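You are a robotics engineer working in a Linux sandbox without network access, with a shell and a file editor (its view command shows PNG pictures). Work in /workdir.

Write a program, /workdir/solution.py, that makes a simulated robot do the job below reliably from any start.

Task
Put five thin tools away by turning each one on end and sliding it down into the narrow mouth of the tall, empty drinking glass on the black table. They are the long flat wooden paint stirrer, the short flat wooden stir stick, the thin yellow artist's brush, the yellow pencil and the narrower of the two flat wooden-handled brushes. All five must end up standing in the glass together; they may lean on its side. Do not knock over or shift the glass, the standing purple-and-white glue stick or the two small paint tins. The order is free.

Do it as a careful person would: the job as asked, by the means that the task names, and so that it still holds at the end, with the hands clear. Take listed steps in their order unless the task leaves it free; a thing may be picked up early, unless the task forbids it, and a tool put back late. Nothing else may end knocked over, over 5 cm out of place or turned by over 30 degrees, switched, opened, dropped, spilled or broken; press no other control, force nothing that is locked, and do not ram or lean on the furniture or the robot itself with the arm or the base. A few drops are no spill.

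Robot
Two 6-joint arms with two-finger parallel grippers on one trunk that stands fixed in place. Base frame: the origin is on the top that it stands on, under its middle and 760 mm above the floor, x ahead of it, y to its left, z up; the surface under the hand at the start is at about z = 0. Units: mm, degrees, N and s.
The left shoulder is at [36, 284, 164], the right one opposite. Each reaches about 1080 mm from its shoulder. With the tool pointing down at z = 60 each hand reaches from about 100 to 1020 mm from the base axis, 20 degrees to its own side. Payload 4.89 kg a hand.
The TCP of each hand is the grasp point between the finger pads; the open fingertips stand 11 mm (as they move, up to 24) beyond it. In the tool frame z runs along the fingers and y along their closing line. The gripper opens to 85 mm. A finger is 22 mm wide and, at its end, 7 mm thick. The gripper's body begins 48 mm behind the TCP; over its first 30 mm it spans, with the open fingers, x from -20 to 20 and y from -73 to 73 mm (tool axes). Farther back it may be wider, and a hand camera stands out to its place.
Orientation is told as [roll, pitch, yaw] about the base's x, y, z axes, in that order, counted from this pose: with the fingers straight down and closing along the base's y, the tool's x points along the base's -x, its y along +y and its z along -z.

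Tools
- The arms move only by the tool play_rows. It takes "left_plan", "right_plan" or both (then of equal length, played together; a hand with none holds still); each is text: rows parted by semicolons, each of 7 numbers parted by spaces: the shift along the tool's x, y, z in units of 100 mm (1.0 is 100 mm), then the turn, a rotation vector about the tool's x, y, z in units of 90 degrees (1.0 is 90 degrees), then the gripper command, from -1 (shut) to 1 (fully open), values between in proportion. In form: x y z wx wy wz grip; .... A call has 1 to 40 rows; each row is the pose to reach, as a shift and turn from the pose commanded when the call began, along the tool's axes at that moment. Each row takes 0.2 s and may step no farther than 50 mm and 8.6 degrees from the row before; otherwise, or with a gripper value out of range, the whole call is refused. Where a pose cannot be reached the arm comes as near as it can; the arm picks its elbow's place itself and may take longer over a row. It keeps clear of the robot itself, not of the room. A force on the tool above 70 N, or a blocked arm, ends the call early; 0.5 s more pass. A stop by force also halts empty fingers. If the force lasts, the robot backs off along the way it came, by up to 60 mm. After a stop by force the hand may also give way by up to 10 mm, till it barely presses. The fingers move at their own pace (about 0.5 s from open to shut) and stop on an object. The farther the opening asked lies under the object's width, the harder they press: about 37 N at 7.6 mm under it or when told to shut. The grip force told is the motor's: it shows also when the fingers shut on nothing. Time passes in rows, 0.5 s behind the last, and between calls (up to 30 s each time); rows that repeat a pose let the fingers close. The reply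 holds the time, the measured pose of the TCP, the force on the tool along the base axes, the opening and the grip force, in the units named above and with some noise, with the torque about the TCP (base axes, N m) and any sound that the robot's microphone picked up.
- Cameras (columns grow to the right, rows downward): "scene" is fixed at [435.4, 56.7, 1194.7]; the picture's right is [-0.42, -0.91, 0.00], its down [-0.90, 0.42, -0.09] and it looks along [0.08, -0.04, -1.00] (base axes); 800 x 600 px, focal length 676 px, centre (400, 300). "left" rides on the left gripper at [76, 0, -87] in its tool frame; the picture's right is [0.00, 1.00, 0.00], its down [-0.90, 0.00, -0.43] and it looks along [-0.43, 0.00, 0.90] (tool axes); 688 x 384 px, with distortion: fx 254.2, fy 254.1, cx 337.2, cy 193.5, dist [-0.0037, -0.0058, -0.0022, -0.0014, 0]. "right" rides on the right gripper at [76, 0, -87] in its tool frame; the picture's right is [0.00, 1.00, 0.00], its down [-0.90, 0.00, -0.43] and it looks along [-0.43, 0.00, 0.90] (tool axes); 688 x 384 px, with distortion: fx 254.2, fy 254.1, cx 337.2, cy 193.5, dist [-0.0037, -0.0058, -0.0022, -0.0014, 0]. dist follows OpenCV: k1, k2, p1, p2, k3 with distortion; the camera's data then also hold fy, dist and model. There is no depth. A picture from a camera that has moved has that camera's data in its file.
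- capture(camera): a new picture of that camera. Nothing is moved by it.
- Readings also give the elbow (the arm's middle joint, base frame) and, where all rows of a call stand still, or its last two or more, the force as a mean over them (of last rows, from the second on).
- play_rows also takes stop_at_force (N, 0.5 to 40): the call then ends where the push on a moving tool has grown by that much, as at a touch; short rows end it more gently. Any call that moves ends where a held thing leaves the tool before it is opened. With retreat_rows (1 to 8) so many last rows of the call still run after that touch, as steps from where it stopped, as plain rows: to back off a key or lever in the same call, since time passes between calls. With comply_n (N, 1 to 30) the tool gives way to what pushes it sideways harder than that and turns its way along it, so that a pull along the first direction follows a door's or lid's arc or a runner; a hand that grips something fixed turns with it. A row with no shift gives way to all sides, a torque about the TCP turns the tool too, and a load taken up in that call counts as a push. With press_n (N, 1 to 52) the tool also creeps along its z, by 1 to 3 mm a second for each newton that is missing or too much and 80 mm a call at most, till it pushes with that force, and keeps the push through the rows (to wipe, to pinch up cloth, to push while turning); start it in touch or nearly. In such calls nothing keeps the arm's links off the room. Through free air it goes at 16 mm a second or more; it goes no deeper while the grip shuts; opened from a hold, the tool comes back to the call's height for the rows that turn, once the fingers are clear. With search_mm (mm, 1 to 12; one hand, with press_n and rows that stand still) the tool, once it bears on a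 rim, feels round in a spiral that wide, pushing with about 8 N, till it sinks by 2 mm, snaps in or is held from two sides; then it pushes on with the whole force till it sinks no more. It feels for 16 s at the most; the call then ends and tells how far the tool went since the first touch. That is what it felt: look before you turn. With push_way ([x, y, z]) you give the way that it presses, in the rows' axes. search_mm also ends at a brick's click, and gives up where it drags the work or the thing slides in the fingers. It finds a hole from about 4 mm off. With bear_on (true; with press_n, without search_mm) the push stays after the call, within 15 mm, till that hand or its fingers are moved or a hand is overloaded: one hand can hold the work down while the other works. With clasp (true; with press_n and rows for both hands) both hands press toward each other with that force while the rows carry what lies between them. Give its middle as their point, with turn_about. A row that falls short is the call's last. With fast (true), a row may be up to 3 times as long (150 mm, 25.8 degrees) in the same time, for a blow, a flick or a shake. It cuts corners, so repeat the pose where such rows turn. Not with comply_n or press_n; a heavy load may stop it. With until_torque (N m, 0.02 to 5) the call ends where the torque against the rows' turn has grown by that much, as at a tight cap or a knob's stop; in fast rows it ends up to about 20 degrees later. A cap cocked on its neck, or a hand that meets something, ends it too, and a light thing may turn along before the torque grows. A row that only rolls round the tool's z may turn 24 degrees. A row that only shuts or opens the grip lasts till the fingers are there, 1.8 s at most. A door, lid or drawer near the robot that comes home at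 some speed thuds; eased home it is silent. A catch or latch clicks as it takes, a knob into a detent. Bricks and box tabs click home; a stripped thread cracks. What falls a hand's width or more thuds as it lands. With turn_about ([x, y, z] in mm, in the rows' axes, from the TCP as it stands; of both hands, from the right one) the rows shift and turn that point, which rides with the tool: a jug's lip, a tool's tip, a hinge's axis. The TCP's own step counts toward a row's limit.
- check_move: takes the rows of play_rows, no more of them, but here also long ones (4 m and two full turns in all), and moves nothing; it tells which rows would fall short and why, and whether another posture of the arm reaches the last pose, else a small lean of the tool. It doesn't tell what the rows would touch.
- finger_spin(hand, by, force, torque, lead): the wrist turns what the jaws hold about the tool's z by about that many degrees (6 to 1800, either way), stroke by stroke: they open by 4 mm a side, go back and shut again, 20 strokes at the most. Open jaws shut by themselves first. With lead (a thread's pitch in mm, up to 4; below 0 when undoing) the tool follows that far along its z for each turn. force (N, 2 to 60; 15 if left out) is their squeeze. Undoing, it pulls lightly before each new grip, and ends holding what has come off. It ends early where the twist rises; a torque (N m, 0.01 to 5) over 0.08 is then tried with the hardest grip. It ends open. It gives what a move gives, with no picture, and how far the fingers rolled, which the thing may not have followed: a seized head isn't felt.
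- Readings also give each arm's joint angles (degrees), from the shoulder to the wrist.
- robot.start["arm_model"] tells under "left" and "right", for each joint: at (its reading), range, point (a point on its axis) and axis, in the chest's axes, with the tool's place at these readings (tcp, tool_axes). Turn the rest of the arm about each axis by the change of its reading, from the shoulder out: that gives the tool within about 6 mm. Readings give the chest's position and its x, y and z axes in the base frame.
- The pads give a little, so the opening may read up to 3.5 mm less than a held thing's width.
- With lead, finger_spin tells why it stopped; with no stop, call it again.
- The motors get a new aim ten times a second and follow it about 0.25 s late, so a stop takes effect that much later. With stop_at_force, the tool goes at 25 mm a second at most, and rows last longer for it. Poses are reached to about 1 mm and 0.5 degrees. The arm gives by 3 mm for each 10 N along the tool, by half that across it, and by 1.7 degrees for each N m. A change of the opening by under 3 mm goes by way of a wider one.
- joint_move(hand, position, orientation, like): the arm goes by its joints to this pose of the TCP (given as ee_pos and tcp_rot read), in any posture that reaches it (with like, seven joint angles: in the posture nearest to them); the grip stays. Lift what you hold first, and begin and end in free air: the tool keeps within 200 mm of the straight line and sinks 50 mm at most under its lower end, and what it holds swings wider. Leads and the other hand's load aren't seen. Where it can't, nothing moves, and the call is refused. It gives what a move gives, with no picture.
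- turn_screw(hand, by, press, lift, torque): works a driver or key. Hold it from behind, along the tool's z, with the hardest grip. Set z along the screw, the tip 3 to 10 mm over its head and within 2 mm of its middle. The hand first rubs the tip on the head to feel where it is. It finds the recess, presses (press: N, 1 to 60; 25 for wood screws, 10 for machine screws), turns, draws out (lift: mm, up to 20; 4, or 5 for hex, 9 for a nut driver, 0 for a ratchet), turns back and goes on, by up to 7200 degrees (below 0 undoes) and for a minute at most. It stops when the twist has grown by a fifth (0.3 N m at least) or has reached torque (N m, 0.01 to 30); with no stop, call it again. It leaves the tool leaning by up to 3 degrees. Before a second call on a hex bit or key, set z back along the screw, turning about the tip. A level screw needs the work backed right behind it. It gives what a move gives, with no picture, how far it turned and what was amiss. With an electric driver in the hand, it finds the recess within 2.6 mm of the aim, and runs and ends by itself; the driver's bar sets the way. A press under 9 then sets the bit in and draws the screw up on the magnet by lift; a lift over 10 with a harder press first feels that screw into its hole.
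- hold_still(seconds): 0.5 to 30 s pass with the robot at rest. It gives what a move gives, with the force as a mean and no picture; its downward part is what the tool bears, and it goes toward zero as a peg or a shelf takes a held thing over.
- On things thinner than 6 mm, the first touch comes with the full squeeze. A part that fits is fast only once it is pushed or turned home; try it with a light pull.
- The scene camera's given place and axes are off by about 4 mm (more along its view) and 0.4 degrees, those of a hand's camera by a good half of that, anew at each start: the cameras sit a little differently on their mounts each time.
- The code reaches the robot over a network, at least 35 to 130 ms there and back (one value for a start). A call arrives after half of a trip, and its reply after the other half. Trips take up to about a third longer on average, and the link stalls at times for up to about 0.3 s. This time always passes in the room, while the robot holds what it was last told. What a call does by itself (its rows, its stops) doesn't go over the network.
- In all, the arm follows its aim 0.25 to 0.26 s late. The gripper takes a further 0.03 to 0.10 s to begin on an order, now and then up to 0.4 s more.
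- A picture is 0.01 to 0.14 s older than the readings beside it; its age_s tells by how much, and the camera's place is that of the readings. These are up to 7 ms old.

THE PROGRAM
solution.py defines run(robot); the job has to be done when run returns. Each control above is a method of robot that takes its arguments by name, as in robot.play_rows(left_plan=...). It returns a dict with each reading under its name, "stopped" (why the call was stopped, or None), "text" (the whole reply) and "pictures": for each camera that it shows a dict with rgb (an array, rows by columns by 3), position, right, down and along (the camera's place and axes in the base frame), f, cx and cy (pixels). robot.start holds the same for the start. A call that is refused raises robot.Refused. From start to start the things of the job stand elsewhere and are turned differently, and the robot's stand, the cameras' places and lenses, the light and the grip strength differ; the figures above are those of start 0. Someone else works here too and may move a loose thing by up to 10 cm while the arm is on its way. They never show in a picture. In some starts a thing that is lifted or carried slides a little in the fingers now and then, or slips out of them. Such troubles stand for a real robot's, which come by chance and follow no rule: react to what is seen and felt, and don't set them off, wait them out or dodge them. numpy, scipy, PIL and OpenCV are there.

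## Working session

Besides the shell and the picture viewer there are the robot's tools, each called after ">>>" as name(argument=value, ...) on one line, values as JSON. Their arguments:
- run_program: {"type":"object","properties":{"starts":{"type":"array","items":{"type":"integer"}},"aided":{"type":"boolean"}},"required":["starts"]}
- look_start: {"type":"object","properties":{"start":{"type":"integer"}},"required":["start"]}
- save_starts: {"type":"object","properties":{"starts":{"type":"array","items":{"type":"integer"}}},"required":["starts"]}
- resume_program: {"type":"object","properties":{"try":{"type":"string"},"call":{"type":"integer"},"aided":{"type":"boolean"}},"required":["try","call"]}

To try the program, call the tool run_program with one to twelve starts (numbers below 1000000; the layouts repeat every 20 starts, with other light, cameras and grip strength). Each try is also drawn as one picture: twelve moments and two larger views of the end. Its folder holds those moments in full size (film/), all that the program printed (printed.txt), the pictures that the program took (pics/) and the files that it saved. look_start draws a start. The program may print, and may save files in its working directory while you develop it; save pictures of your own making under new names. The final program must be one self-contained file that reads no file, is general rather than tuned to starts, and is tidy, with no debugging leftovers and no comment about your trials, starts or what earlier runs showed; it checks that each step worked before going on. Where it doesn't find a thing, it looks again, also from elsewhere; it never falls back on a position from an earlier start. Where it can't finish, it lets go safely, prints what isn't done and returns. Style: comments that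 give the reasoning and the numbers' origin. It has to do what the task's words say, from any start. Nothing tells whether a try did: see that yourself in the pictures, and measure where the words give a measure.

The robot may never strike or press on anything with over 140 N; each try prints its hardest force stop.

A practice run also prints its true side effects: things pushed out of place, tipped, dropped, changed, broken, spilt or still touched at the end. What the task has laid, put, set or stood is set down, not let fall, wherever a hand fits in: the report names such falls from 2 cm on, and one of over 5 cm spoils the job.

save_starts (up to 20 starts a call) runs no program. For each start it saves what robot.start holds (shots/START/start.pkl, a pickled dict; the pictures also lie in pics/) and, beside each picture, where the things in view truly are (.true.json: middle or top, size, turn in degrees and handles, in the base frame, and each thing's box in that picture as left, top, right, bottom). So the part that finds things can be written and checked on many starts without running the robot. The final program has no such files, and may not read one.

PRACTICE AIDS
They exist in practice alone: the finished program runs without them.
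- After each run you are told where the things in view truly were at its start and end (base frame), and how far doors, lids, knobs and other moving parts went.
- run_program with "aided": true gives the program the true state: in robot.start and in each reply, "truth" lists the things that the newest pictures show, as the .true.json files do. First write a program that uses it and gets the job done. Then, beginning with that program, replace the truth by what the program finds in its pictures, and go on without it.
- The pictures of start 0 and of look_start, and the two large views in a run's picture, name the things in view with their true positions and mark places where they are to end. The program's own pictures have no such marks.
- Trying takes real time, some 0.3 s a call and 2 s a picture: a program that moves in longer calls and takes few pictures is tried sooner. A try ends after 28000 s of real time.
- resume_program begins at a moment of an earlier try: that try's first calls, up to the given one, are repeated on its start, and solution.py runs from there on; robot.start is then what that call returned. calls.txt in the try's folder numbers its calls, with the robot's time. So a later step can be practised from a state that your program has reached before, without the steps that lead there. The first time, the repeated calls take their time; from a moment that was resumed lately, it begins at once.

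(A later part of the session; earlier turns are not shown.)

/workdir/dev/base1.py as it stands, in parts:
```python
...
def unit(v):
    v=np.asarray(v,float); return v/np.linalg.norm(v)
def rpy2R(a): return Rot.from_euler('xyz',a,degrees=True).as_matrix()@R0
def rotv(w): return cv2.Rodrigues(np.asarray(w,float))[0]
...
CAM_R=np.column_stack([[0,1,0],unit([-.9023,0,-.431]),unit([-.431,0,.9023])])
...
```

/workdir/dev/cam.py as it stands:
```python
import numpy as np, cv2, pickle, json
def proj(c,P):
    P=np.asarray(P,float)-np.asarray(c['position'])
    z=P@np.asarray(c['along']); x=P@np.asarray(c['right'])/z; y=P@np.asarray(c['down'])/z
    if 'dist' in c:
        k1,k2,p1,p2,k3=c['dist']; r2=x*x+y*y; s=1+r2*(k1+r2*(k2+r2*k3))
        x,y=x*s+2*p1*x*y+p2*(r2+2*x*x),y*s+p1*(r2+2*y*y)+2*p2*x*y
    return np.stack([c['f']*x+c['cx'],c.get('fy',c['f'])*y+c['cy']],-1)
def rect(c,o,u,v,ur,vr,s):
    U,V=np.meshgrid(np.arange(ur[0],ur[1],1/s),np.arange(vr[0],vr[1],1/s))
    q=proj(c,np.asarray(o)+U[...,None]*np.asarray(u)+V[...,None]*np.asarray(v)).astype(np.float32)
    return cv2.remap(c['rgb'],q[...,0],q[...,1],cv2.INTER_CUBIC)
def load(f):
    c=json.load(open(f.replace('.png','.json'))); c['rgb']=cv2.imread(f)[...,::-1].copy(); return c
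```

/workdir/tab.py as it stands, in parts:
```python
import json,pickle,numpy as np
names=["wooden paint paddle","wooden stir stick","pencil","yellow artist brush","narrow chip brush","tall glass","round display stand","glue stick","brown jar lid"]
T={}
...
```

```bash
cd /workdir; cat > /tmp/a.py <<'E'
import sys; sys.path.insert(0,'dev')
from base1 import *
from cam import proj
import glob
from scipy.optimize import least_squares
np.set_printoptions(suppress=True,precision=2,linewidth=200)
sift=cv2.SIFT_create(contrastThreshold=.015,enable_precise_upscale=True)
ims=[]
for run in sorted(glob.glob('runs/004_*')):
  vs=[]
  for f in sorted(glob.glob(run+'/*.pkl')):
    r=pickle.load(open(f,'rb')); h,c=list(r['pictures'].items())[0]
    if h=='scene': continue
    s=r['state']; p=np.array(s[h+'_ee_pos']); R=rpy2R(s[h+'_tcp_rot'])
    Rc=np.column_stack([c['right'],c['down'],c['along']])
    g=cv2.cvtColor(c['rgb'],cv2.COLOR_RGB2GRAY); g=(np.sqrt(g/255.)*255).astype(np.uint8); k,d=sift.detectAndCompute(g,None)
    K=np.array([[c['f'],0,c['cx']],[0,c['fy'],c['cy']],[0,0,1]])
    xy=cv2.undistortPoints(np.array([q.pt for q in k])[:,None]+float(sys.argv[1]),K,c['dist'])[:,0]
    vs.append(dict(h=int(h=='right'),c=c,p=p,R=R,pc=c['position'],Rc=Rc,x=np.c_[xy,np.ones(len(xy))],d=d,sz=np.array([q.size for q in k])))
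  M=[]
  for i in range(len(vs)):
      for j in range(i):
        m=cv2.BFMatcher().knnMatch(vs[i]['d'],vs[j]['d'],k=2); m=[a for a,b in m if a.distance<.8*b.distance and vs[i]['sz'][a.queryIdx]<8 and vs[j]['sz'][a.trainIdx]<8]
        if m: M.append((i,j,vs[i]['x'][[a.queryIdx for a in m]],vs[j]['x'][[a.trainIdx for a in m]]))
  def epi(y,depth=False):
        out=[]
        P=[(v['pc']+v['Rc']@y[6*v['h']:][:3]+v['h']*y[12:15],v['Rc']@rotv(y[6*v['h']+3:][:3]/200)) for v in vs]
        for i,j,a,b in M:
            t=unit(P[i][0]-P[j][0]); A=a@P[i][1].T; B=b@P[j][1].T
            if depth:
                n=np.cross(A,B); la=np.sum(np.cross(P[j][0]-P[i][0],B)*n,1)/np.sum(n*n,1); out.append(P[i][0]+A*la[:,None]); continue
            na=np.cross(t,A); nb=np.cross(t,B)
            out.append(254*np.sum(na*B,1)/np.sqrt(np.sum((na@P[j][1])[:,:2]**2,1)+np.sum((nb@P[i][1])[:,:2]**2,1)))
        return np.concatenate(out)
  e=epi(np.zeros(15)); ok=np.abs(e)<4
  for n in (15,12):
    o=least_squares(lambda y:epi(np.r_[y,np.zeros(15-n)])[ok],np.zeros(n),loss='cauchy',f_scale=.4)
    sd=np.sqrt(np.diag(np.linalg.inv(o.jac.T@o.jac)))*.45
    X=epi(np.r_[o.x,np.zeros(15-n)],True)[ok]; z=X[(np.abs(X[:,2])<8)&(np.abs(o.fun)<.7),2]
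    print(run,ok.sum(),np.median(np.abs(o.fun)).round(3),o.x,'z',len(z),np.percentile(z,[25,50,75]))
    if n==15: print('   sd',sd)
  for h,k in((1,4),(0,13)):
    v=vs[k]; y=o.x[6*h:][:6]; c=dict(v['c']); Rt=v['Rc']@(CAM_R@rotv([np.radians(.04),0,0])).T; pt=v['pc']-Rt@[75.65,0,-87]
    Rc=v['Rc']@rotv(y[3:]/200); c.update(position=v['pc']+v['Rc']@y[:3],right=Rc[:,0],down=Rc[:,1],along=Rc[:,2])
    im=cv2.resize(c['rgb'],None,fx=5,fy=5,interpolation=cv2.INTER_CUBIC)
    for sg in(-1,1):
        P=np.array([[11,49,-10],[11,49,11],[11,42.5,11],[-11,42.5,11],[-11,42.5,-10]])*[1,sg,1]
        q=(proj(c,pt+P@Rt.T)+.5)*5-.5; cv2.polylines(im,[np.int32(q*16)],False,(0,255,0),1,cv2.LINE_AA,4)
    ims.append(np.hstack([im[1120:1520,1050:1300],im[1120:1520,2080:2330]]))
cv2.imwrite('pics/a.png',np.vstack([np.hstack(ims[:3]),np.hstack(ims[3:6])])[...,::-1])
E
python3 /tmp/a.py 0.5;python3 /tmp/a.py 0
```

```text
runs/004_start1 3551 0.257 [ 0.55  0.74  5.28 -0.4   0.51  0.08  1.19  0.91  1.09  1.3   0.61 -1.19  0.59 -1.04 -0.24] z 1241 [-0.72  0.22  1.42]
   sd [0.07 0.2  0.42 0.05 0.03 0.03 0.16 0.16 0.28 0.09 0.07 0.05 0.1  0.08 0.55]
runs/004_start1 3551 0.302 [ 0.57  0.81  4.7  -0.41  0.51  0.11  0.48  1.46  1.31  1.21  0.82 -1.06] z 1195 [-0.28  1.09  2.58]
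runs/004_start3 3313 0.282 [-1.3  -1.6   3.59  0.07  0.26  0.2   0.54 -0.66  1.24  0.8  -0.27 -0.2  -1.42 -0.73 -1.81] z 1162 [-3.06 -1.92 -0.31]
   sd [0.08 0.2  0.46 0.05 0.03 0.04 0.15 0.16 0.27 0.09 0.06 0.06 0.1  0.09 0.59]
runs/004_start3 3313 0.332 [-1.17 -1.12  2.89  0.12  0.22  0.18 -0.56 -1.94  2.22  0.73  0.21 -0.26] z 1121 [-2.24 -0.87  1.04]
runs/004_start5 3158 0.277 [-0.96 -0.87  1.13  0.35  0.57  0.07  0.11 -1.29 -2.75  0.49 -0.82  0.35 -0.62 -1.45  1.16] z 1142 [-0.07  0.98  2.23]
   sd [0.08 0.17 0.4  0.05 0.04 0.03 0.16 0.16 0.27 0.09 0.06 0.06 0.09 0.08 0.5 ]
runs/004_start5 3158 0.356 [-0.8  -1.06  2.09  0.41  0.5   0.11 -0.78 -1.95 -2.79  0.29 -0.53  0.35] z 1095 [-1.08  0.35  1.9 ]
runs/004_start8 2451 0.292 [-1.51  0.73 -3.45 -0.43 -0.12 -0.03 -0.41 -0.2   2.38  0.22 -0.08  0.32 -0.24  0.92  0.61] z 704 [-0.3   0.85  2.31]
   sd [0.08 0.26 0.5  0.07 0.04 0.04 0.17 0.17 0.34 0.09 0.07 0.07 0.12 0.1  0.64]
runs/004_start8 2451 0.316 [-1.64  0.96 -3.42 -0.37 -0.07 -0.06  0.12 -0.37  1.52  0.22 -0.27  0.23] z 705 [-0.5   0.76  2.51]
runs/004_start1 3488 0.274 [ 0.84  1.04  4.87 -0.68  0.67  0.07  1.44  1.19  1.38  1.11  0.79 -1.18  0.58 -1.06  0.48] z 1208 [-0.36  0.7   1.92]
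   sd [0.07 0.2  0.44 0.05 0.03 0.03 0.15 0.16 0.29 0.09 0.07 0.05 0.1  0.08 0.57]
runs/004_start1 3488 0.321 [ 0.88  1.05  4.63 -0.67  0.65  0.11  0.87  1.9   1.26  1.06  0.95 -1.05] z 1159 [-0.21  1.15  2.61]
runs/004_start3 3310 0.284 [-1.05 -1.29  3.34 -0.15  0.45  0.22  1.   -0.31  1.3   0.6  -0.16 -0.18 -1.55 -0.75 -1.61] z 1154 [-2.89 -1.74 -0.27]
   sd [0.08 0.21 0.46 0.05 0.04 0.04 0.13 0.15 0.27 0.08 0.05 0.05 0.1  0.08 0.59]
runs/004_start3 3310 0.342 [-0.88 -0.96  2.9  -0.14  0.37  0.2  -0.29 -1.54  2.18  0.61  0.37 -0.2 ] z 1123 [-2.45 -0.92  1.07]
runs/004_start5 3161 0.293 [-0.71 -0.55  1.    0.13  0.74  0.08  0.51 -0.9  -2.52  0.35 -0.69  0.35 -0.66 -1.51  1.49] z 1148 [0.03 1.12 2.4 ]
   sd [0.08 0.21 0.42 0.06 0.04 0.03 0.15 0.15 0.26 0.08 0.06 0.06 0.1  0.08 0.52]
runs/004_start5 3161 0.375 [-0.52 -0.54  2.14  0.3   0.66  0.12 -0.46 -1.35 -2.73  0.24 -0.36  0.41] z 1081 [-1.13  0.23  1.69]
runs/004_start8 2450 0.303 [-1.34  1.06 -3.89 -0.7   0.09 -0.04 -0.03  0.09  2.66  0.04  0.07  0.32 -0.29  0.81  1.26] z 697 [0.14 1.27 2.71]
   sd [0.08 0.25 0.5  0.06 0.04 0.04 0.14 0.18 0.33 0.1  0.06 0.07 0.12 0.1  0.65]
runs/004_start8 2450 0.321 [-1.49  1.2  -3.34 -0.58  0.15 -0.06  0.27 -0.14  1.72  0.01 -0.05  0.26] z 706 [-0.66  0.65  2.36]
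```

View /workdir/pics/a.png

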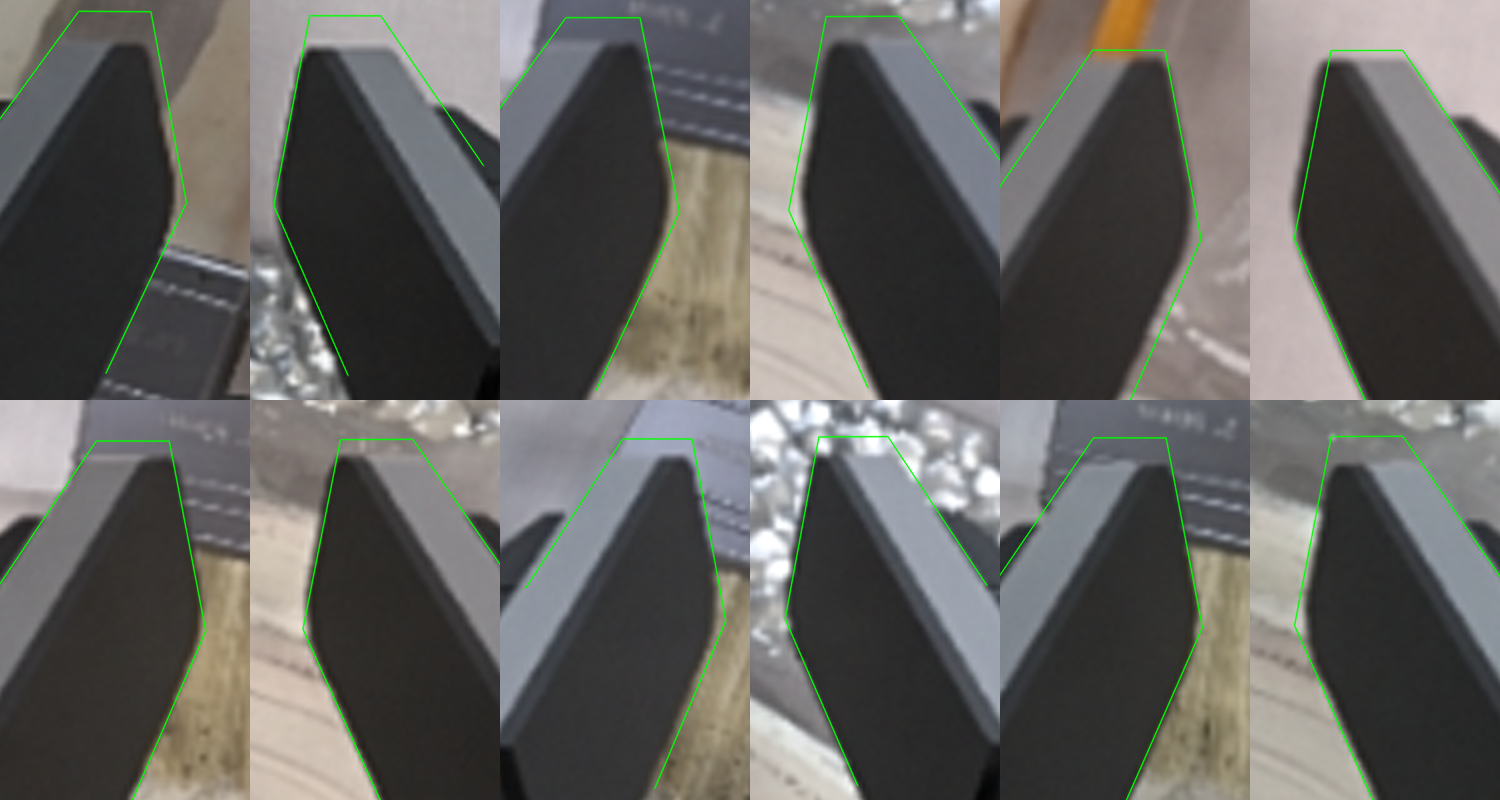

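```bash
cd /workdir; sed -e "s/pc=c\['position'\],Rc=Rc/pc=p+R@[75.65,0,-87],Rc=R@CAM_R@rotv([np.radians(.04),0,0])/" /tmp/a.py > /tmp/b.py; python3 /tmp/b.py 0.5
```

```text
runs/004_start1 3520 0.283 [ 0.69  1.02  4.2  -0.42  0.35  0.11  0.82  0.63  2.29  1.37  0.67 -1.13  0.05  0.09  1.9 ] z 1181 [0.73 1.81 3.01]
   sd [0.07 0.2  0.42 0.05 0.03 0.04 0.17 0.17 0.3  0.1  0.07 0.06 0.1  0.08 0.55]
runs/004_start1 3520 0.287 [ 0.66  0.52  5.4  -0.43  0.35  0.15  0.9   0.52  1.68  1.26  0.63 -1.07] z 1208 [-0.64  0.47  1.78]
runs/004_start3 3303 0.301 [-0.58 -1.09  2.12 -0.03  0.02  0.11  0.64 -0.76  1.73  0.85 -0.27 -0.27  0.33 -0.24 -0.35] z 1136 [-0.77  0.2   1.5 ]
   sd [0.09 0.22 0.47 0.06 0.04 0.04 0.15 0.18 0.28 0.1  0.06 0.06 0.1  0.08 0.6 ]
runs/004_start3 3303 0.306 [-0.52 -1.08  1.87 -0.03 -0.    0.13  0.57 -0.5   1.89  0.89 -0.27 -0.23] z 1126 [-0.48  0.46  1.75]
runs/004_start5 3187 0.289 [-0.82 -0.75  1.21  0.41  0.46  0.03  0.14 -1.44 -2.84  0.4  -0.8   0.28  0.32  0.17  1.01] z 1149 [0.56 1.51 2.74]
   sd [0.08 0.16 0.4  0.04 0.04 0.03 0.15 0.15 0.26 0.08 0.06 0.06 0.09 0.08 0.5 ]
runs/004_start5 3187 0.293 [-0.9  -1.04  1.77  0.4   0.48  0.06  0.24 -1.29 -3.15  0.37 -0.84  0.35] z 1155 [-0.09  0.9   2.14]
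runs/004_start8 2447 0.317 [-1.19  0.08 -1.46 -0.42 -0.26 -0.15 -0.59  0.02  2.52  0.41 -0.06  0.35  0.01  0.02 -1.26] z 738 [-1.84 -0.67  1.08]
   sd [0.09 0.27 0.52 0.07 0.04 0.04 0.18 0.2  0.35 0.11 0.07 0.07 0.12 0.1  0.68]
runs/004_start8 2447 0.32 [-1.16  0.51 -2.31 -0.38 -0.28 -0.18 -0.6   0.12  2.88  0.47 -0.04  0.3 ] z 727 [-0.88  0.21  1.96]
```

View /workdir/pics/a.png

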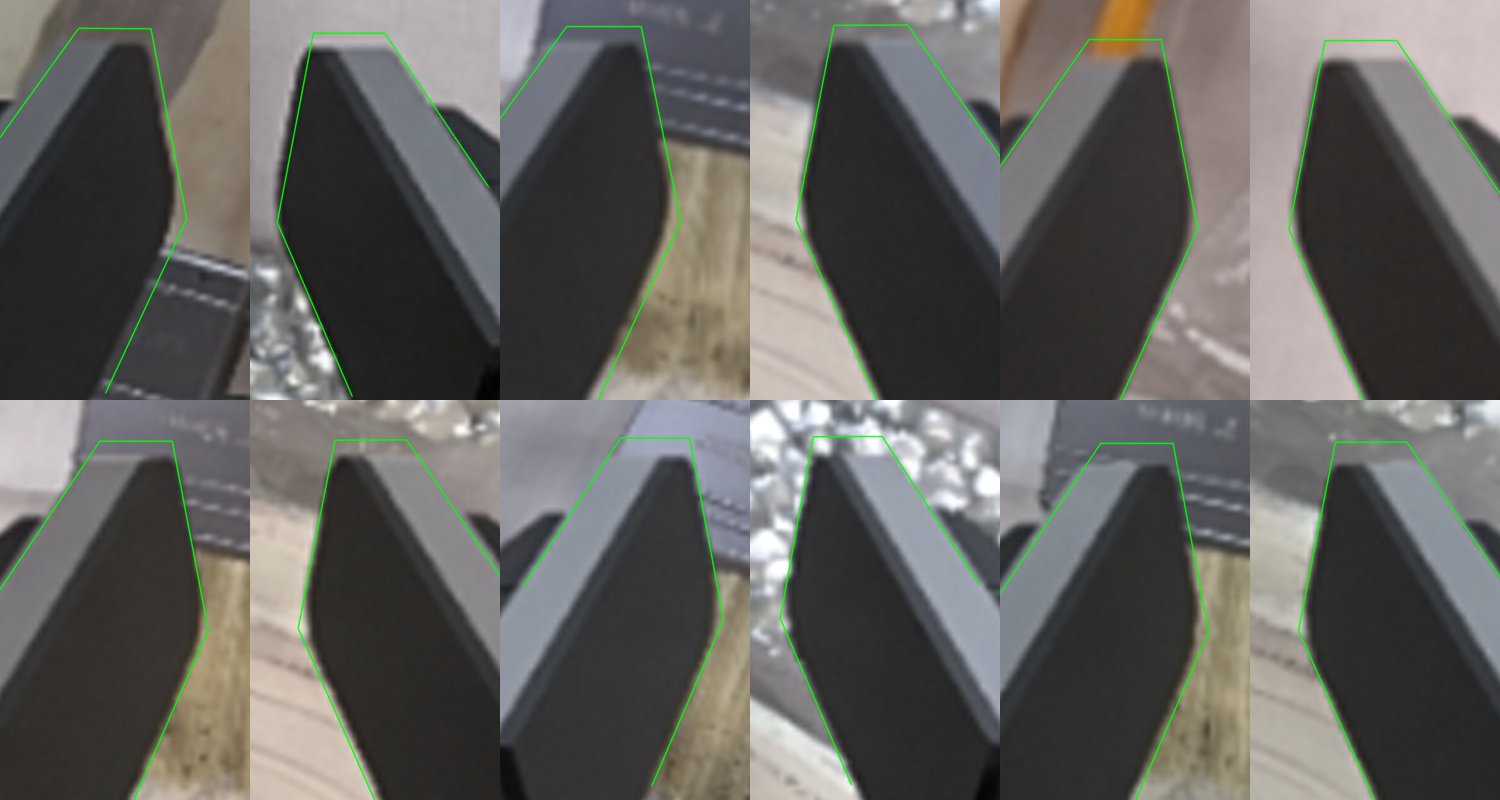

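```bash
mkdir -p /workdir/src; cd /workdir; cat > src/a_geom.py <<'E'
import numpy as np
import cv2
from scipy import ndimage
from scipy.optimize import least_squares
from scipy.spatial.transform import Rotation

# ---------------------------------------------------------------- geometry
# Lengths are in mm, in the base frame unless a comment says "tool frame". A pose of a hand is
# (position, 3x3 matrix whose columns are the tool's axes).

UP = np.array([0.0, 0.0, 1.0])
HAND_DOWN = np.diag([-1.0, 1.0, -1.0])      # the tool's axes at roll = pitch = yaw = 0


def unit(v):
    v = np.asarray(v, float)
    return v / np.maximum(np.linalg.norm(v, axis=-1, keepdims=True), 1e-9)


def turn(vector):
    """The rotation matrix of a rotation vector (radians)."""
    return cv2.Rodrigues(np.asarray(vector, float))[0]


def turn_between(a, b):
    """The rotation vector, in the axes a, that takes the axes a to the axes b."""
    return Rotation.from_matrix(a.T @ b).as_rotvec()


def heading(degrees):
    return np.array([np.cos(np.radians(degrees)), np.sin(np.radians(degrees)), 0.0])


def bearing(v):
    return np.degrees(np.arctan2(v[1], v[0]))


def hand_axes(yaw, lift=0.0):
    """Fingers down, then raised by `lift` degrees toward the heading `yaw`; the camera trails."""
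    return turn(UP * np.radians(yaw)) @ turn([0, -np.radians(lift), 0]) @ HAND_DOWN


def ramp(x, zero, one):
    """A soft threshold: 0 at `zero`, 1 at `one`."""
    return np.clip((x - zero) / (one - zero), 0, 1)


def fingertip(opening):
    """How far the fingertips stand beyond the TCP: 11 mm when open, 24 mm when shut, as they
    swing on parallel links 57 mm long."""
    return min(24.0, np.sqrt(57.1 ** 2 - (opening / 2 - 4.9) ** 2) - 32.0)


E
cat > src/b_view.py <<'E'
# ---------------------------------------------------------------- pictures

class Mount:
    """Where a hand camera sits, in the tool frame: as given, plus what calibrate() finds."""

    PLACE = np.array([75.7, 0.0, -87.0])
    AXES = np.column_stack([[0, 1, 0], unit([-0.902, 0, -0.431]), unit([-0.431, 0, 0.902])])

    def __init__(self):
        self.adjust(np.zeros(6))

    def adjust(self, error):
        """error: a shift, and a turn in mm at 200 mm, so that both weigh alike in a fit."""
        self.error = np.array(error)
        self.place = self.PLACE + error[:3]
        self.axes = self.AXES @ turn(error[3:] / 200)


class View:
    """A hand camera's picture without its distortion, with the hand's pose when it was taken."""

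    def __init__(self, picture, hand_pose, opening, mount):
        self.hand_pose, self.mount = hand_pose, mount
        # The given centre counts from the picture's corner, OpenCV from the first pixel's middle.
        self.lens = np.array([[picture["f"], 0, picture["cx"] - 0.5],
                              [0, picture.get("fy", picture["f"]), picture["cy"] - 0.5], [0, 0, 1]])
        height, width = picture["rgb"].shape[:2]
        maps = cv2.initUndistortRectifyMap(self.lens, np.asarray(picture.get("dist", np.zeros(5)), float),
                                           None, self.lens, (width, height), cv2.CV_32FC1)
        self.rgb = cv2.remap(np.asarray(picture["rgb"], np.uint8)[..., :3], *maps, cv2.INTER_CUBIC,
                             borderMode=cv2.BORDER_REPLICATE).astype(np.float32)
        # The root of the brightness shows the black table's things as well as the white cloth's.
        self.grey = np.sqrt(self.rgb.mean(2) / 255)
        self.seen = self._unhidden(opening)
        self.kept = {}

    @property
    def eye(self):
        return self.hand_pose[0] + self.hand_pose[1] @ self.mount.place

    @property
    def axes(self):
        return self.hand_pose[1] @ self.mount.axes

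    def project(self, points):
        """Pixels and depths of points."""
        rays = (points - self.eye) @ (self.axes @ self.lens.T)
        depth = np.maximum(rays[..., 2], 1.0)
        return rays[..., :2] / depth[..., None], depth

    def _unhidden(self, opening):
        """1 where the room shows, 0 on the hand's own fingers, links and palm."""
        seen = np.zeros(self.grey.shape, np.uint8)
        seen[2:-2, 2:-2] = 1
        half, tip = opening / 2, fingertip(opening)
        # Each part is the hull of (half width in x, y, z) in the tool frame, 2 mm too large.
        parts = ([(12, half - 1, tip + 2), (12, half + 9, tip + 2), (12, half + 17, tip - 10),
                  (12, half - 1, tip - 40), (14, half + 22, tip - 40)],
                 [(20, half + 1, tip - 36), (15, half + 30, tip - 36), (22, 10, -52), (20, 80, -52)],
                 [(22, 0, -46), (22, 40, -46), (22, 0, -54), (22, 40, -54)])
        for part in parts:
            for side in (-1, 1):
                corners = np.array([(s * x, side * y, z) for x, y, z in part for s in (-1, 1)])
                pixels = self.project(self.hand_pose[0] + corners @ self.hand_pose[1].T)[0]
                cv2.fillConvexPoly(seen, cv2.convexHull(np.round(pixels).astype(np.int32)), 0)
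        return seen.astype(np.float32)

    def sample(self, image, pixels):
        """Values of an image at pixels of any shape (..., 2); 0 outside of it."""
        flat = pixels.reshape(-1, 2).astype(np.float32)
        padded = np.zeros((-(-len(flat) // 1024) * 1024, 2), np.float32)
        padded[:len(flat)] = np.clip(flat, -9, 9999)
        values = cv2.remap(image, padded.reshape(-1, 1024, 2), None, cv2.INTER_LINEAR)
        return values.reshape(len(padded), -1)[:len(flat)].reshape(pixels.shape[:-1] + image.shape[2:])

    def features(self):
        """SIFT features: their rays in the camera's axes, and their descriptors."""
        if "sift" not in self.kept:
            sift = cv2.SIFT_create(contrastThreshold=0.015, enable_precise_upscale=True)
            points, descriptors = sift.detectAndCompute((self.grey * 255).astype(np.uint8),
                                                        self.seen.astype(np.uint8))
            sharp = [i for i, p in enumerate(points) if p.size < 8]
            pixels = np.array([points[i].pt + (1,) for i in sharp]).reshape(-1, 3)
            self.kept["sift"] = pixels @ np.linalg.inv(self.lens).T, descriptors[sharp] if sharp else None
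        return self.kept["sift"]


def calibrate(views, mounts):
    """Finds how the hand cameras sit on their mounts (off by about 2 mm and 0.2 degrees): the
    rays to a feature that two pictures share have to meet. Tells the number of such features."""
    pairs = []
    for i, a in enumerate(views):
        for b in views[:i]:
            (rays_a, of_a), (rays_b, of_b) = a.features(), b.features()
            if min(len(rays_a), len(rays_b)) < 2 or np.linalg.norm(a.eye - b.eye) < 30:
                continue
            good = [m for m, n in cv2.BFMatcher().knnMatch(of_a, of_b, k=2) if m.distance < 0.8 * n.distance]
            if good:
                pairs.append((a, b, rays_a[[m.queryIdx for m in good]], rays_b[[m.trainIdx for m in good]]))
    if not pairs:
        return 0

    def misses(errors):
        """Sampson's distances, in pixels."""
        for mount, error in zip(mounts, errors.reshape(-1, 6)):
            mount.adjust(error)
        out = []
        for a, b, rays_a, rays_b in pairs:
            base, in_a, in_b = unit(a.eye - b.eye), rays_a @ a.axes.T, rays_b @ b.axes.T
            line_a, line_b = np.cross(base, in_a), np.cross(base, in_b)
            slope = np.hypot(np.linalg.norm(line_a @ b.axes[:, :2], axis=1),
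                             np.linalg.norm(line_b @ a.axes[:, :2], axis=1))
            out.append(a.lens[0, 0] * np.sum(line_a * in_b, 1) / slope)
        return np.concatenate(out)

    errors = np.concatenate([mount.error for mount in mounts])
    for gate in (5.0, 1.5):     # the mounts' errors explain up to 5 px; true matches end within 1.5
        near = np.abs(misses(errors)) < gate
        errors = least_squares(lambda e: np.r_[misses(e)[near], 0.1 * e], errors,
                               loss="cauchy", f_scale=0.4).x
    return int(np.sum(np.abs(misses(errors)) < 1.0))


class Grid:
    """Cells over the part of the table that the arms reach, indexed [x, y]."""

    def __init__(self, cell, low=(130, -480), high=(1180, 600)):
        self.cell, self.low = cell, np.array(low, float)
        self.shape = tuple(int(n) for n in (np.array(high) - self.low) // cell)
        self.xy = self.low + cell * np.moveaxis(np.indices(self.shape), 0, -1)

    def warp(self, view, image, z):
        """An image laid onto the level plane at the height z."""
        plane = np.column_stack([[0, self.cell, 0], [self.cell, 0, 0], np.r_[self.low, z] - view.eye])
        return cv2.warpPerspective(image, view.lens @ view.axes.T @ plane, self.shape[::-1],
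                                   flags=cv2.INTER_LINEAR | cv2.WARP_INVERSE_MAP)

    def weight(self, view, z):
        """How much a view counts for each cell: not where it is hidden, and less beyond 450 mm,
        where a pixel covers 2 mm and more."""
        away = np.sum((self.xy - view.eye[:2]) ** 2, -1) + (z - view.eye[2]) ** 2
        ahead = (self.xy - view.eye[:2]) @ view.axes[:2, 2] + (z - view.eye[2]) * view.axes[2, 2] > 50
        return (self.warp(view, view.seen, z) * np.minimum(1, 450 ** 2 / away) ** 1.5 * ahead).astype(np.float32)


E
cat > dev/ld.py <<'E'
import glob,pickle,sys,time
for f in sorted(glob.glob('/workdir/src/[a-e]_*.py')): exec(compile(open(f).read(),f,'exec'))
np.set_printoptions(suppress=True,precision=2,linewidth=200)
def rpy2R(a): return Rotation.from_euler('xyz',a,degrees=True).as_matrix()@HAND_DOWN
def load(run,cal=True):
    M={'left':Mount(),'right':Mount()}; V=[]
    for f in sorted(glob.glob(run+'/[0-9]*.pkl'),key=lambda f:int(f.split('/')[-1].split('_')[0])):
        r=pickle.load(open(f,'rb')); h,c=list(r['pictures'].items())[0]
        if h=='scene': continue
        s=r['state']; v=View(c,(np.array(s[h+'_ee_pos']),rpy2R(s[h+'_tcp_rot'])),s[h+'_opening'],M[h])
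        v.tag=f.split('/')[-1][:-4]; v.hand=h; v.truth={t['name']:t for t in r.get('truth',[])}; V.append(v)
    import os
    if cal:
        if os.path.exists(run+'/cal.npy'):
            for m,e in zip(M.values(),np.load(run+'/cal.npy')): m.adjust(e)
        else:
            t=time.time(); n=calibrate([v for v in V if 'survey' in v.tag][:16],list(M.values())); print('cal',n,[m.error for m in M.values()],time.time()-t)
            try: np.save(run+'/cal.npy',[m.error for m in M.values()])
            except OSError: pass
    return V
def save(name,ims,cols):
    ims=[np.clip(i if i.ndim==3 else np.dstack([i]*3),0,255).astype(np.uint8) for i in ims]
    h=max(i.shape[0] for i in ims); w=max(i.shape[1] for i in ims)
    M=np.zeros((h*((len(ims)+cols-1)//cols),w*cols,3),np.uint8)
    for k,i in enumerate(ims): M[k//cols*h:k//cols*h+i.shape[0],k%cols*w:k%cols*w+i.shape[1]]=i
    cv2.imwrite('/workdir/pics/'+name,M[...,::-1])
E
cat > /tmp/a.py <<'E'
exec(open('dev/ld.py').read())
ims=[]
for run in sorted(glob.glob('runs/004_*')):
    V=[v for v in load(run) if 'survey' in v.tag]
    t=time.time(); G=Grid(3); Z=np.arange(0,216,6); E=[]
    for z in Z:
        s=0;s2=0;w1=0;w2=0
        for v in V:
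            w=G.weight(v,z); g=G.warp(v,cv2.GaussianBlur(v.grey,(0,0),.7),z); g=g-cv2.blur(g,(5,5)); g=g/np.sqrt(cv2.blur(g*g,(5,5))+.012**2)
            s=s+w*g; s2=s2+(w*g)**2; w1=w1+w; w2=w2+w*w
        E.append(cv2.blur(s*s-s2,(5,5))/(cv2.blur(w1*w1-w2,(5,5))+2.0))
    E=np.array(E); print(time.time()-t)
    best=E.max(0); H=Z[E.argmax(0)]
    c=cv2.applyColorMap((H*1.2).astype(np.uint8),cv2.COLORMAP_JET)[...,::-1]*(best>.2)[...,None]
    ims+= [c[::-1,::-1],(best*400)[::-1,::-1]]
save('a.png',ims,4)
V=load('runs/003_start0',False)
save('b.png',[(v.rgb*.7+60)*(.5+.5*v.seen[...,None]) for v in (V[3],V[7],V[21],V[28])],2)
E
python3 /tmp/a.py
```

```text
cal 1044 [array([-3.29,  1.1 ,  4.61, -0.09,  0.2 ,  0.01]), array([-1.11,  1.64,  0.92,  1.44,  0.33, -1.18])] 10.270324468612671
6.245602607727051
cal 1116 [array([ 0.19, -1.11,  1.86,  0.1 ,  0.16,  0.17]), array([ 0.3 ,  0.45,  1.72,  0.61, -0.21, -0.2 ])] 10.883699655532837
5.9063732624053955
cal 1002 [array([ 0.31, -1.04,  2.39,  0.47,  0.52,  0.08]), array([ 2.72,  0.57, -2.21,  0.5 , -1.04,  0.48])] 9.038707494735718
5.434312343597412
cal 712 [array([ 0.67, -0.56, -2.17, -0.22, -0.56, -0.28]), array([-1.55, -0.68,  2.81,  0.82, -0.02,  0.46])] 8.360852718353271
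5.253235340118408
```

View /workdir/pics/a.png

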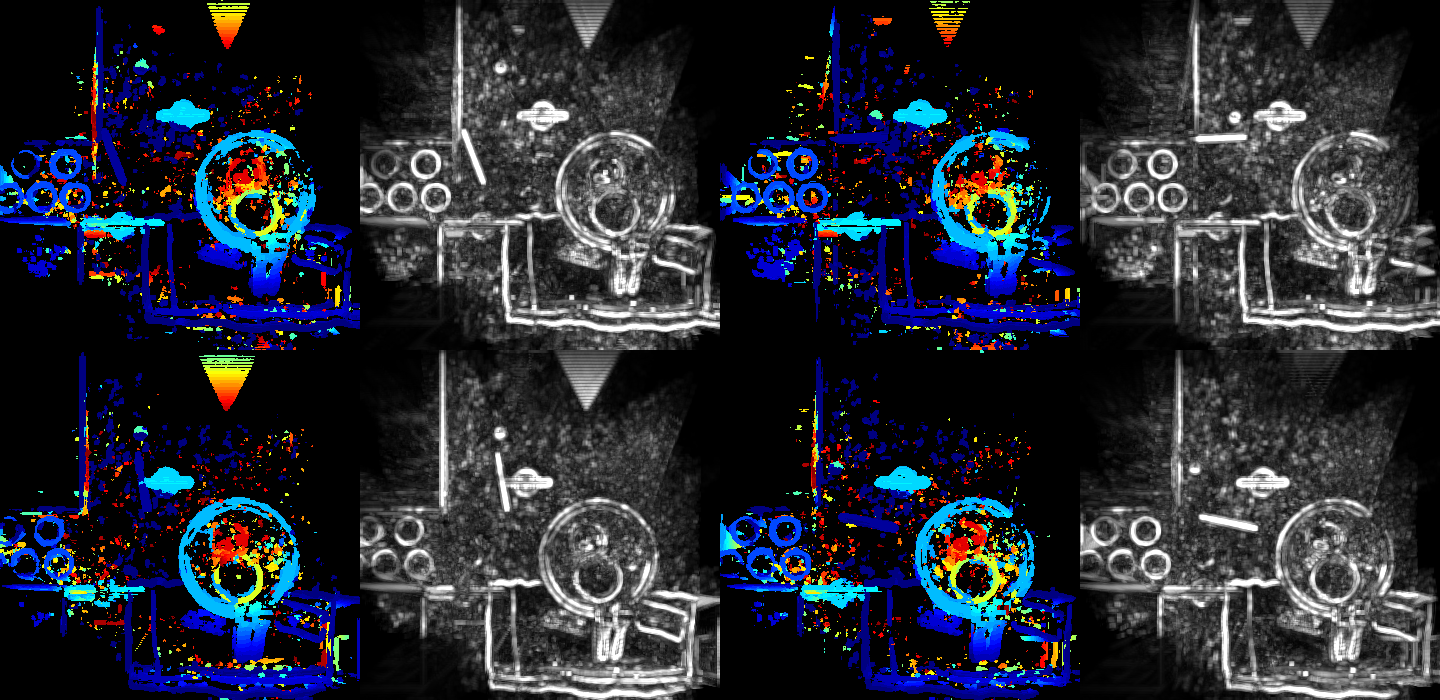

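View /workdir/pics/b.png

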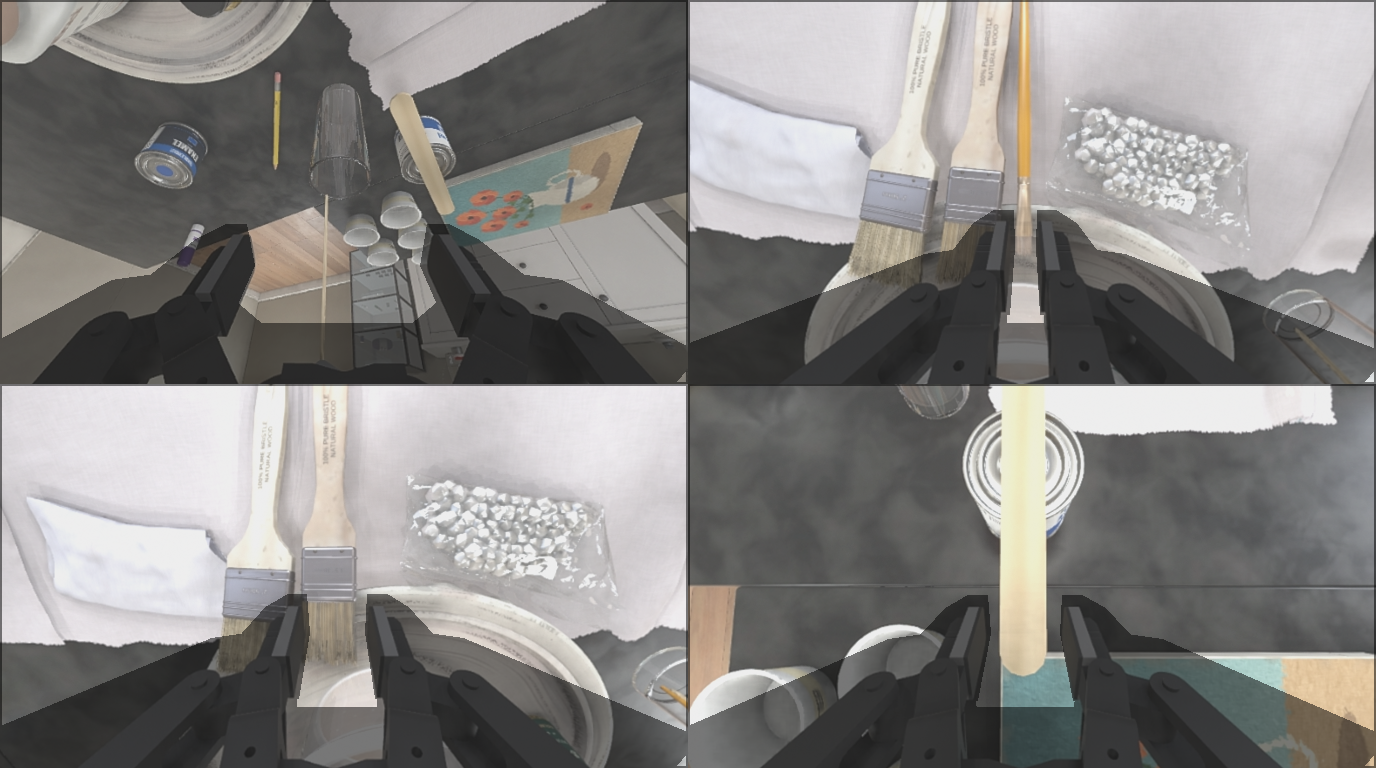

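```bash
cd /workdir; mkdir -p cache; python3 - <<'E'
import re
s=open('dev/ld.py').read()
s=s.replace("run+'/cal.npy'","'/workdir/cache/'+run.split('/')[-1]+'.npy'")
open('dev/ld.py','w').write(s)
s=open('src/b_view.py').read()
s=s.replace("""[(20, half + 1, tip - 36), (15, half + 30, tip - 36), (22, 10, -52), (20, 80, -52)],
                 [(22, 0, -46), (22, 40, -46), (22, 0, -54), (22, 40, -54)])""","""[(20, half + 1, tip - 36), (13, half + 28, tip - 36), (20, half / 2 + 2, -45), (16, 76, -50)],
                 [(14, 0, -52), (14, 40, -52), (14, 0, -58), (14, 40, -58)])""")
open('src/b_view.py','w').write(s)
E
cat > /tmp/a.py <<'E'
exec(open('dev/ld.py').read())
ims=[]
def ring_map(V,G,r,z,eps=.012):
    s=0;W=0
    for v in V:
        w=G.weight(v,z); g=cv2.GaussianBlur(G.warp(v,v.grey,z),(0,0),.6)
        d=(cv2.Sobel(g,cv2.CV_32F,0,1)+1j*cv2.Sobel(g,cv2.CV_32F,1,0))/8
        s=s+w*d*d/(np.abs(d)**2+eps**2); W=W+w
    s=s/(W+1)
    n=int(r/G.cell)+4; k=(np.mgrid[-n:n+1,-n:n+1]*G.cell); k=k[0]+1j*k[1]
    ring=np.exp(-.5*((np.abs(k)-r)/2.)**2); K=ring/ring.sum()*np.exp(2j*np.angle(k))
    return cv2.filter2D(s.real.astype(np.float32),-1,K.real)+cv2.filter2D(s.imag.astype(np.float32),-1,K.imag)
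for run in sorted(glob.glob('runs/004_*')):
    V=[v for v in load(run) if 'survey' in v.tag]; T={}
    for v in V: T.update(v.truth)
    t=time.time(); G=Grid(2); print(run,T['tall glass']['centre'],T['round display stand']['centre'])
    for r,z in((30,150),(32,72),(37,45),(170,68),(12,97)):
        m=ring_map(V,G,r,z); pk=np.argwhere((m==ndimage.maximum_filter(m,25))); pk=pk[np.argsort(-m[tuple(pk.T)])[:7]]
        print('  ',r,z,[(*G.xy[tuple(p)].astype(int).tolist(),round(float(m[tuple(p)]),2)) for p in pk])
        if r in(30,): ims.append(m[::-1,::-1]*800)
    print(time.time()-t)
for k in ('small enamel tin','gold paint cup','base paint jar'):
  for v in load(run,False):
    if k in v.truth: print(v.truth[k]); break
E
python3 /tmp/a.py
```

```text
cal 1112 [array([-3.39,  1.03,  4.65, -0.04,  0.23,  0.02]), array([-1.44,  1.39,  1.01,  1.6 ,  0.43, -1.18])] 9.411884546279907
runs/004_start1 [583.0, 87.0, 75.0] [604.0, -166.0, 34.0]
   30 150 [(582, 86, 0.44), (530, 426, 0.39), (528, 496, 0.34), (608, 494, 0.32), (530, 356, 0.31), (676, 462, 0.29), (674, -146, 0.24)]
   32 72 [(836, 50, 0.31), (506, 230, 0.28), (678, 500, 0.27), (570, 548, 0.23), (572, 454, 0.21), (440, -192, 0.2), (454, 278, 0.2)]
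   37 45 [(586, 370, 0.6), (686, 400, 0.59), (586, 470, 0.56), (686, 520, 0.5), (586, 566, 0.46), (498, 230, 0.2), (832, 48, 0.19)]
   170 68 [(606, -164, 0.41), (672, 446, 0.13), (608, -472, 0.12), (386, -384, 0.11), (384, -424, 0.11), (338, 456, 0.1), (674, 90, 0.1)]
   12 97 [(976, 176, 0.5), (690, -274, 0.22), (494, 322, 0.22), (418, 506, 0.2), (550, 516, 0.2), (690, -388, 0.19), (644, -288, 0.18)]
2.4130289554595947
cal 1196 [array([ 0.13, -0.99,  2.28,  0.12,  0.11,  0.16]), array([-0.4 ,  0.47,  1.97,  0.99, -0.21, -0.23])] 9.914201259613037
runs/004_start3 [600.0, 174.0, 75.0] [604.0, -216.0, 34.0]
   30 150 [(600, 174, 0.43), (530, 390, 0.34), (528, 460, 0.29), (530, 322, 0.28), (606, 460, 0.27), (598, 344, 0.25), (654, 326, 0.23)]
   32 72 [(836, 0, 0.32), (494, 180, 0.27), (688, 348, 0.24), (678, 452, 0.23), (568, 490, 0.22), (612, -262, 0.2), (548, -234, 0.19)]
   37 45 [(686, 350, 0.65), (586, 320, 0.65), (586, 418, 0.59), (586, 518, 0.56), (686, 470, 0.55), (498, 180, 0.21), (834, -2, 0.19)]
   170 68 [(604, -212, 0.37), (682, 118, 0.1), (358, -378, 0.1), (374, 376, 0.1), (384, -48, 0.09), (380, -472, 0.09), (618, -126, 0.08)]
   12 97 [(826, 134, 0.53), (688, -336, 0.26), (724, -376, 0.22), (518, 294, 0.21), (418, 466, 0.2), (440, -422, 0.17), (200, -290, 0.17)]
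2.2349579334259033
cal 1102 [array([ 0.39, -1.  ,  2.37,  0.43,  0.51,  0.08]), array([ 2.73,  0.51, -2.25,  0.49, -1.01,  0.48])] 8.354989051818848
runs/004_start5 [563.0, 265.0, 75.0] [554.0, -116.0, 34.0]
   30 150 [(494, 460, 0.4), (494, 530, 0.37), (564, 266, 0.36), (496, 392, 0.35), (640, 496, 0.32), (566, 416, 0.3), (500, 314, 0.25)]
   32 72 [(786, 100, 0.33), (518, 494, 0.32), (444, 278, 0.27), (636, 538, 0.26), (514, 578, 0.25), (518, 406, 0.23), (612, 432, 0.2)]
   37 45 [(636, 450, 0.55), (536, 420, 0.53), (536, 520, 0.51), (638, 568, 0.42), (786, 98, 0.24), (450, 278, 0.2), (528, 598, 0.17)]
   170 68 [(556, -116, 0.42), (628, 574, 0.1), (360, -286, 0.1), (370, -382, 0.1), (590, -190, 0.1), (248, -294, 0.1), (350, -336, 0.09)]
   12 97 [(930, 180, 0.48), (448, 370, 0.23), (560, 558, 0.22), (506, 558, 0.21), (378, 546, 0.21), (502, 330, 0.18), (424, 326, 0.17)]
2.1273128986358643
cal 777 [array([ 0.7 , -0.98, -2.  , -0.26, -0.39, -0.23]), array([-1.56, -0.72,  2.79,  0.79, -0.01,  0.42])] 8.218065738677979
runs/004_start8 [561.0, 231.0, 75.0] [554.0, -166.0, 34.0]
   30 150 [(496, 426, 0.44), (496, 356, 0.4), (494, 496, 0.4), (560, 230, 0.36), (564, 378, 0.34), (640, 462, 0.25), (500, 280, 0.24)]
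   32 72 [(516, 536, 0.32), (786, 50, 0.3), (522, 444, 0.28), (444, 228, 0.26), (634, 494, 0.25), (390, -192, 0.23), (406, 278, 0.22)]
   37 45 [(636, 400, 0.58), (536, 370, 0.57), (636, 520, 0.52), (538, 468, 0.52), (538, 566, 0.39), (452, 230, 0.21), (784, 50, 0.21)]
   170 68 [(556, -164, 0.41), (592, -240, 0.12), (564, -476, 0.11), (628, 444, 0.1), (358, -334, 0.1), (348, -386, 0.1), (244, -334, 0.09)]
   12 97 [(826, 254, 0.48), (448, 324, 0.24), (570, -248, 0.22), (1148, 294, 0.21), (378, 506, 0.21), (624, -386, 0.21), (474, 332, 0.21)]
2.228389024734497
{'name': 'small enamel tin', 'centre': [450.0, 230.0, 36.0], 'size': [74.0, 74.0, 72.0], 'yaw': -90.0, 'tilt': 0, 'foot_top_z': [0.0, 72.0]}
{'name': 'gold paint cup', 'centre': [535.0, 370.0, 22.0], 'size': [79.0, 79.0, 45.0], 'yaw': -90.0, 'tilt': 0, 'foot_top_z': [0.0, 45.0]}
{'name': 'base paint jar', 'centre': [611.0, -140.0, 125.0], 'size': [109.0, 102.0, 128.0], 'yaw': -89.0, 'tilt': 0, 'foot_top_z': [61.0, 189.0]}
```

```bash
cd /workdir; cat > /tmp/a.py <<'E'
exec(open('dev/ld.py').read())
def feat(c): 
    s=c.sum(-1)+30; return np.stack([c.mean(-1),(c[...,0]+c[...,1]-2*c[...,2])/s,(c[...,0]-c[...,1])/s],-1)
parts={'wooden stir stick':[(-50,50)],'pencil':[(-50,50)],'yellow artist brush':[(-50,30),(45,65),(75,82)],'narrow chip brush':[(-70,20),(35,55),(65,88)]}
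ims=[]
for run in sorted(glob.glob('runs/004_*'))+['runs/003_start0']:
    V=load(run,'004' in run); T=V[0].truth if '003' in run else {k:t for v in V for k,t in v.truth.items()}
    if '003' in run: V=[V[0],V[2],V[7]]
    for h in ('left','right'):
      vs=[v for v in V if v.hand==h]
      if not vs: continue
      px=np.concatenate([v.rgb[v.seen>0][::7] for v in vs]); f=feat(px)
      o=f'{run[-6:]} {h[0]} dark {np.median(f[f[:,0]<60],0)} cloth {np.median(f[(f[:,0]>130)&(f[:,1]<.05)],0)}'
      for n,ps in parts.items():
        t=T[n]; u=heading(t['yaw'])*np.cos(np.radians(t['tilt']))+UP*np.sin(np.radians(t['tilt']))
        for a,b in ps:
            P=np.array(t['centre'])+np.linspace(a,b,10)[:,None]*u+UP*3*('brush' in n); F=[]
            for v in vs:
                q,d=v.project(P); ok=(v.sample(v.seen,q)>.99)&(d<450)
                F+=list(feat(v.sample(v.rgb,q))[ok])
            if F: o+=f' {n[-9:-5]} {np.median(F,0)}'
      print(o.replace('  ',' ').replace('0.','.'))
    if '004' in run and len(ims)<8:
      for n,v in (('pencil',V[9]),('pencil',V[7]),('yellow artist brush',V[13]),('narrow chip brush',V[13])):
        t=T[n]; u=heading(t['yaw'])*np.cos(np.radians(t['tilt']))+UP*np.sin(np.radians(t['tilt'])); w=unit(np.cross(UP,u))
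        S,W=np.meshgrid(np.arange(-105,105,1/7),np.arange(-20 if 'chip' in n else -10,20 if 'chip' in n else 10,1/7))
        im=v.sample(v.rgb,v.project(np.array(t['centre'])+UP*(4 if 'chip' in n else 0)+S[...,None]*u+W[...,None]*w)[0]); im[::4,35::70]=[255,0,0]; im[::4,735]=[0,255,0]; im[len(im)//2,::4]=[0,255,0]; im[len(im)//2%35::35,::6]=[0,0,255]; ims.append(im)
save('a.png',[np.vstack(ims)],1)
E
python3 /tmp/a.py
```

```text
start1 l dark [28.33 .  . ] cloth [177.33 -.01  .01] tir [176.34  .18  .04] p [133.48  .49  .06] ist [123.18  .56  .14] ist [159.37  .11  .03] ist [162.97  .08  .04] hip [161.62  .07  .03] hip [84.67 -.06 -. ] hip [103.89  .18  .05]
start1 r dark [27.33 .02 . ] cloth [169.   .   .01] tir [161.6  .19  .04] ist [12.75  .52  .13] ist [177.08  .11  .03] ist [155.36  .1  .04] hip [153.21  .09  .03] hip [10.76 -.03  . ] hip [117.38  .19  .04]
start3 l dark [33.67 .05 .01] cloth [197.33  .02  .02] tir [192.76  .21  .05] p [154.56  .54  .07] ist [146.12  .59  .15] ist [178.9  .15  .05] ist [179.06  .12  .05] hip [179.38  .11  .04] hip [96.28 -.01 .01] hip [117.61  .22  .06]
start3 r dark [31.67 .05 .01] cloth [185.33  .02  .02] tir [179.01  .21  .06] p [126.46  .61  .09] ist [137.32  .51  .15] ist [184.41  .14  .05] ist [172.77  .13  .05] hip [155.15  .11  .04] hip [114.19 -.   .02] hip [118.23  .21  .06]
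start5 l dark [28.33 .02 -.01] cloth [171.  -.01  . ] tir [165.96  .19  .03] p [134.26  .51  .05] ist [134.93  .55  .13] ist [174.12  .12  .03] ist [172.94  .09  .03] hip [171.33  .07  .02] hip [94.15 -.05 -.01] hip [114.06  .19  .04]
start5 r dark [32.67 .  -.01] cloth [183.67 -.02  .01] tir [173.02  .18  .04] ist [175.36  .36  .09] ist [217.39  .05  .01] ist [169.55  .08  .03] hip [194.89  .06  .02] hip [137.96 -.06 -. ] hip [129.75  .16  .04]
start8 l dark [36. . .] cloth [20.67 -.02  .01] tir [206.43  .15  .03] p [169.67  .5  .05] ist [15.39  .53  .13] ist [195.36  .11  .03] ist [194.65  .08  .03] hip [189.8  .07  .03] hip [104.77 -.06  . ] hip [128.56  .17  .04]
start8 r dark [29.33 -.02 -.01] cloth [176.  -.04  . ] tir [172.69  .15  .03] p [13.56  .55  .05] ist [14.51  .39  .11] ist [173.55  .09  .03] ist [152.14  .07  .03] hip [149.99  .06  .02] hip [117.39 -.06 -. ] hip [118.19  .15  .03]
start0 l dark [46.33 .03 . ] cloth [218.33  .   .01] tir [245.03  .08  . ] p [137.13  .55  .05] ist [166.13  .47  .12] ist [199.65  .15  .04] ist [134.57  .18  .06] hip [221.43  .08  .02] hip [118.52 -.02  .01]
```

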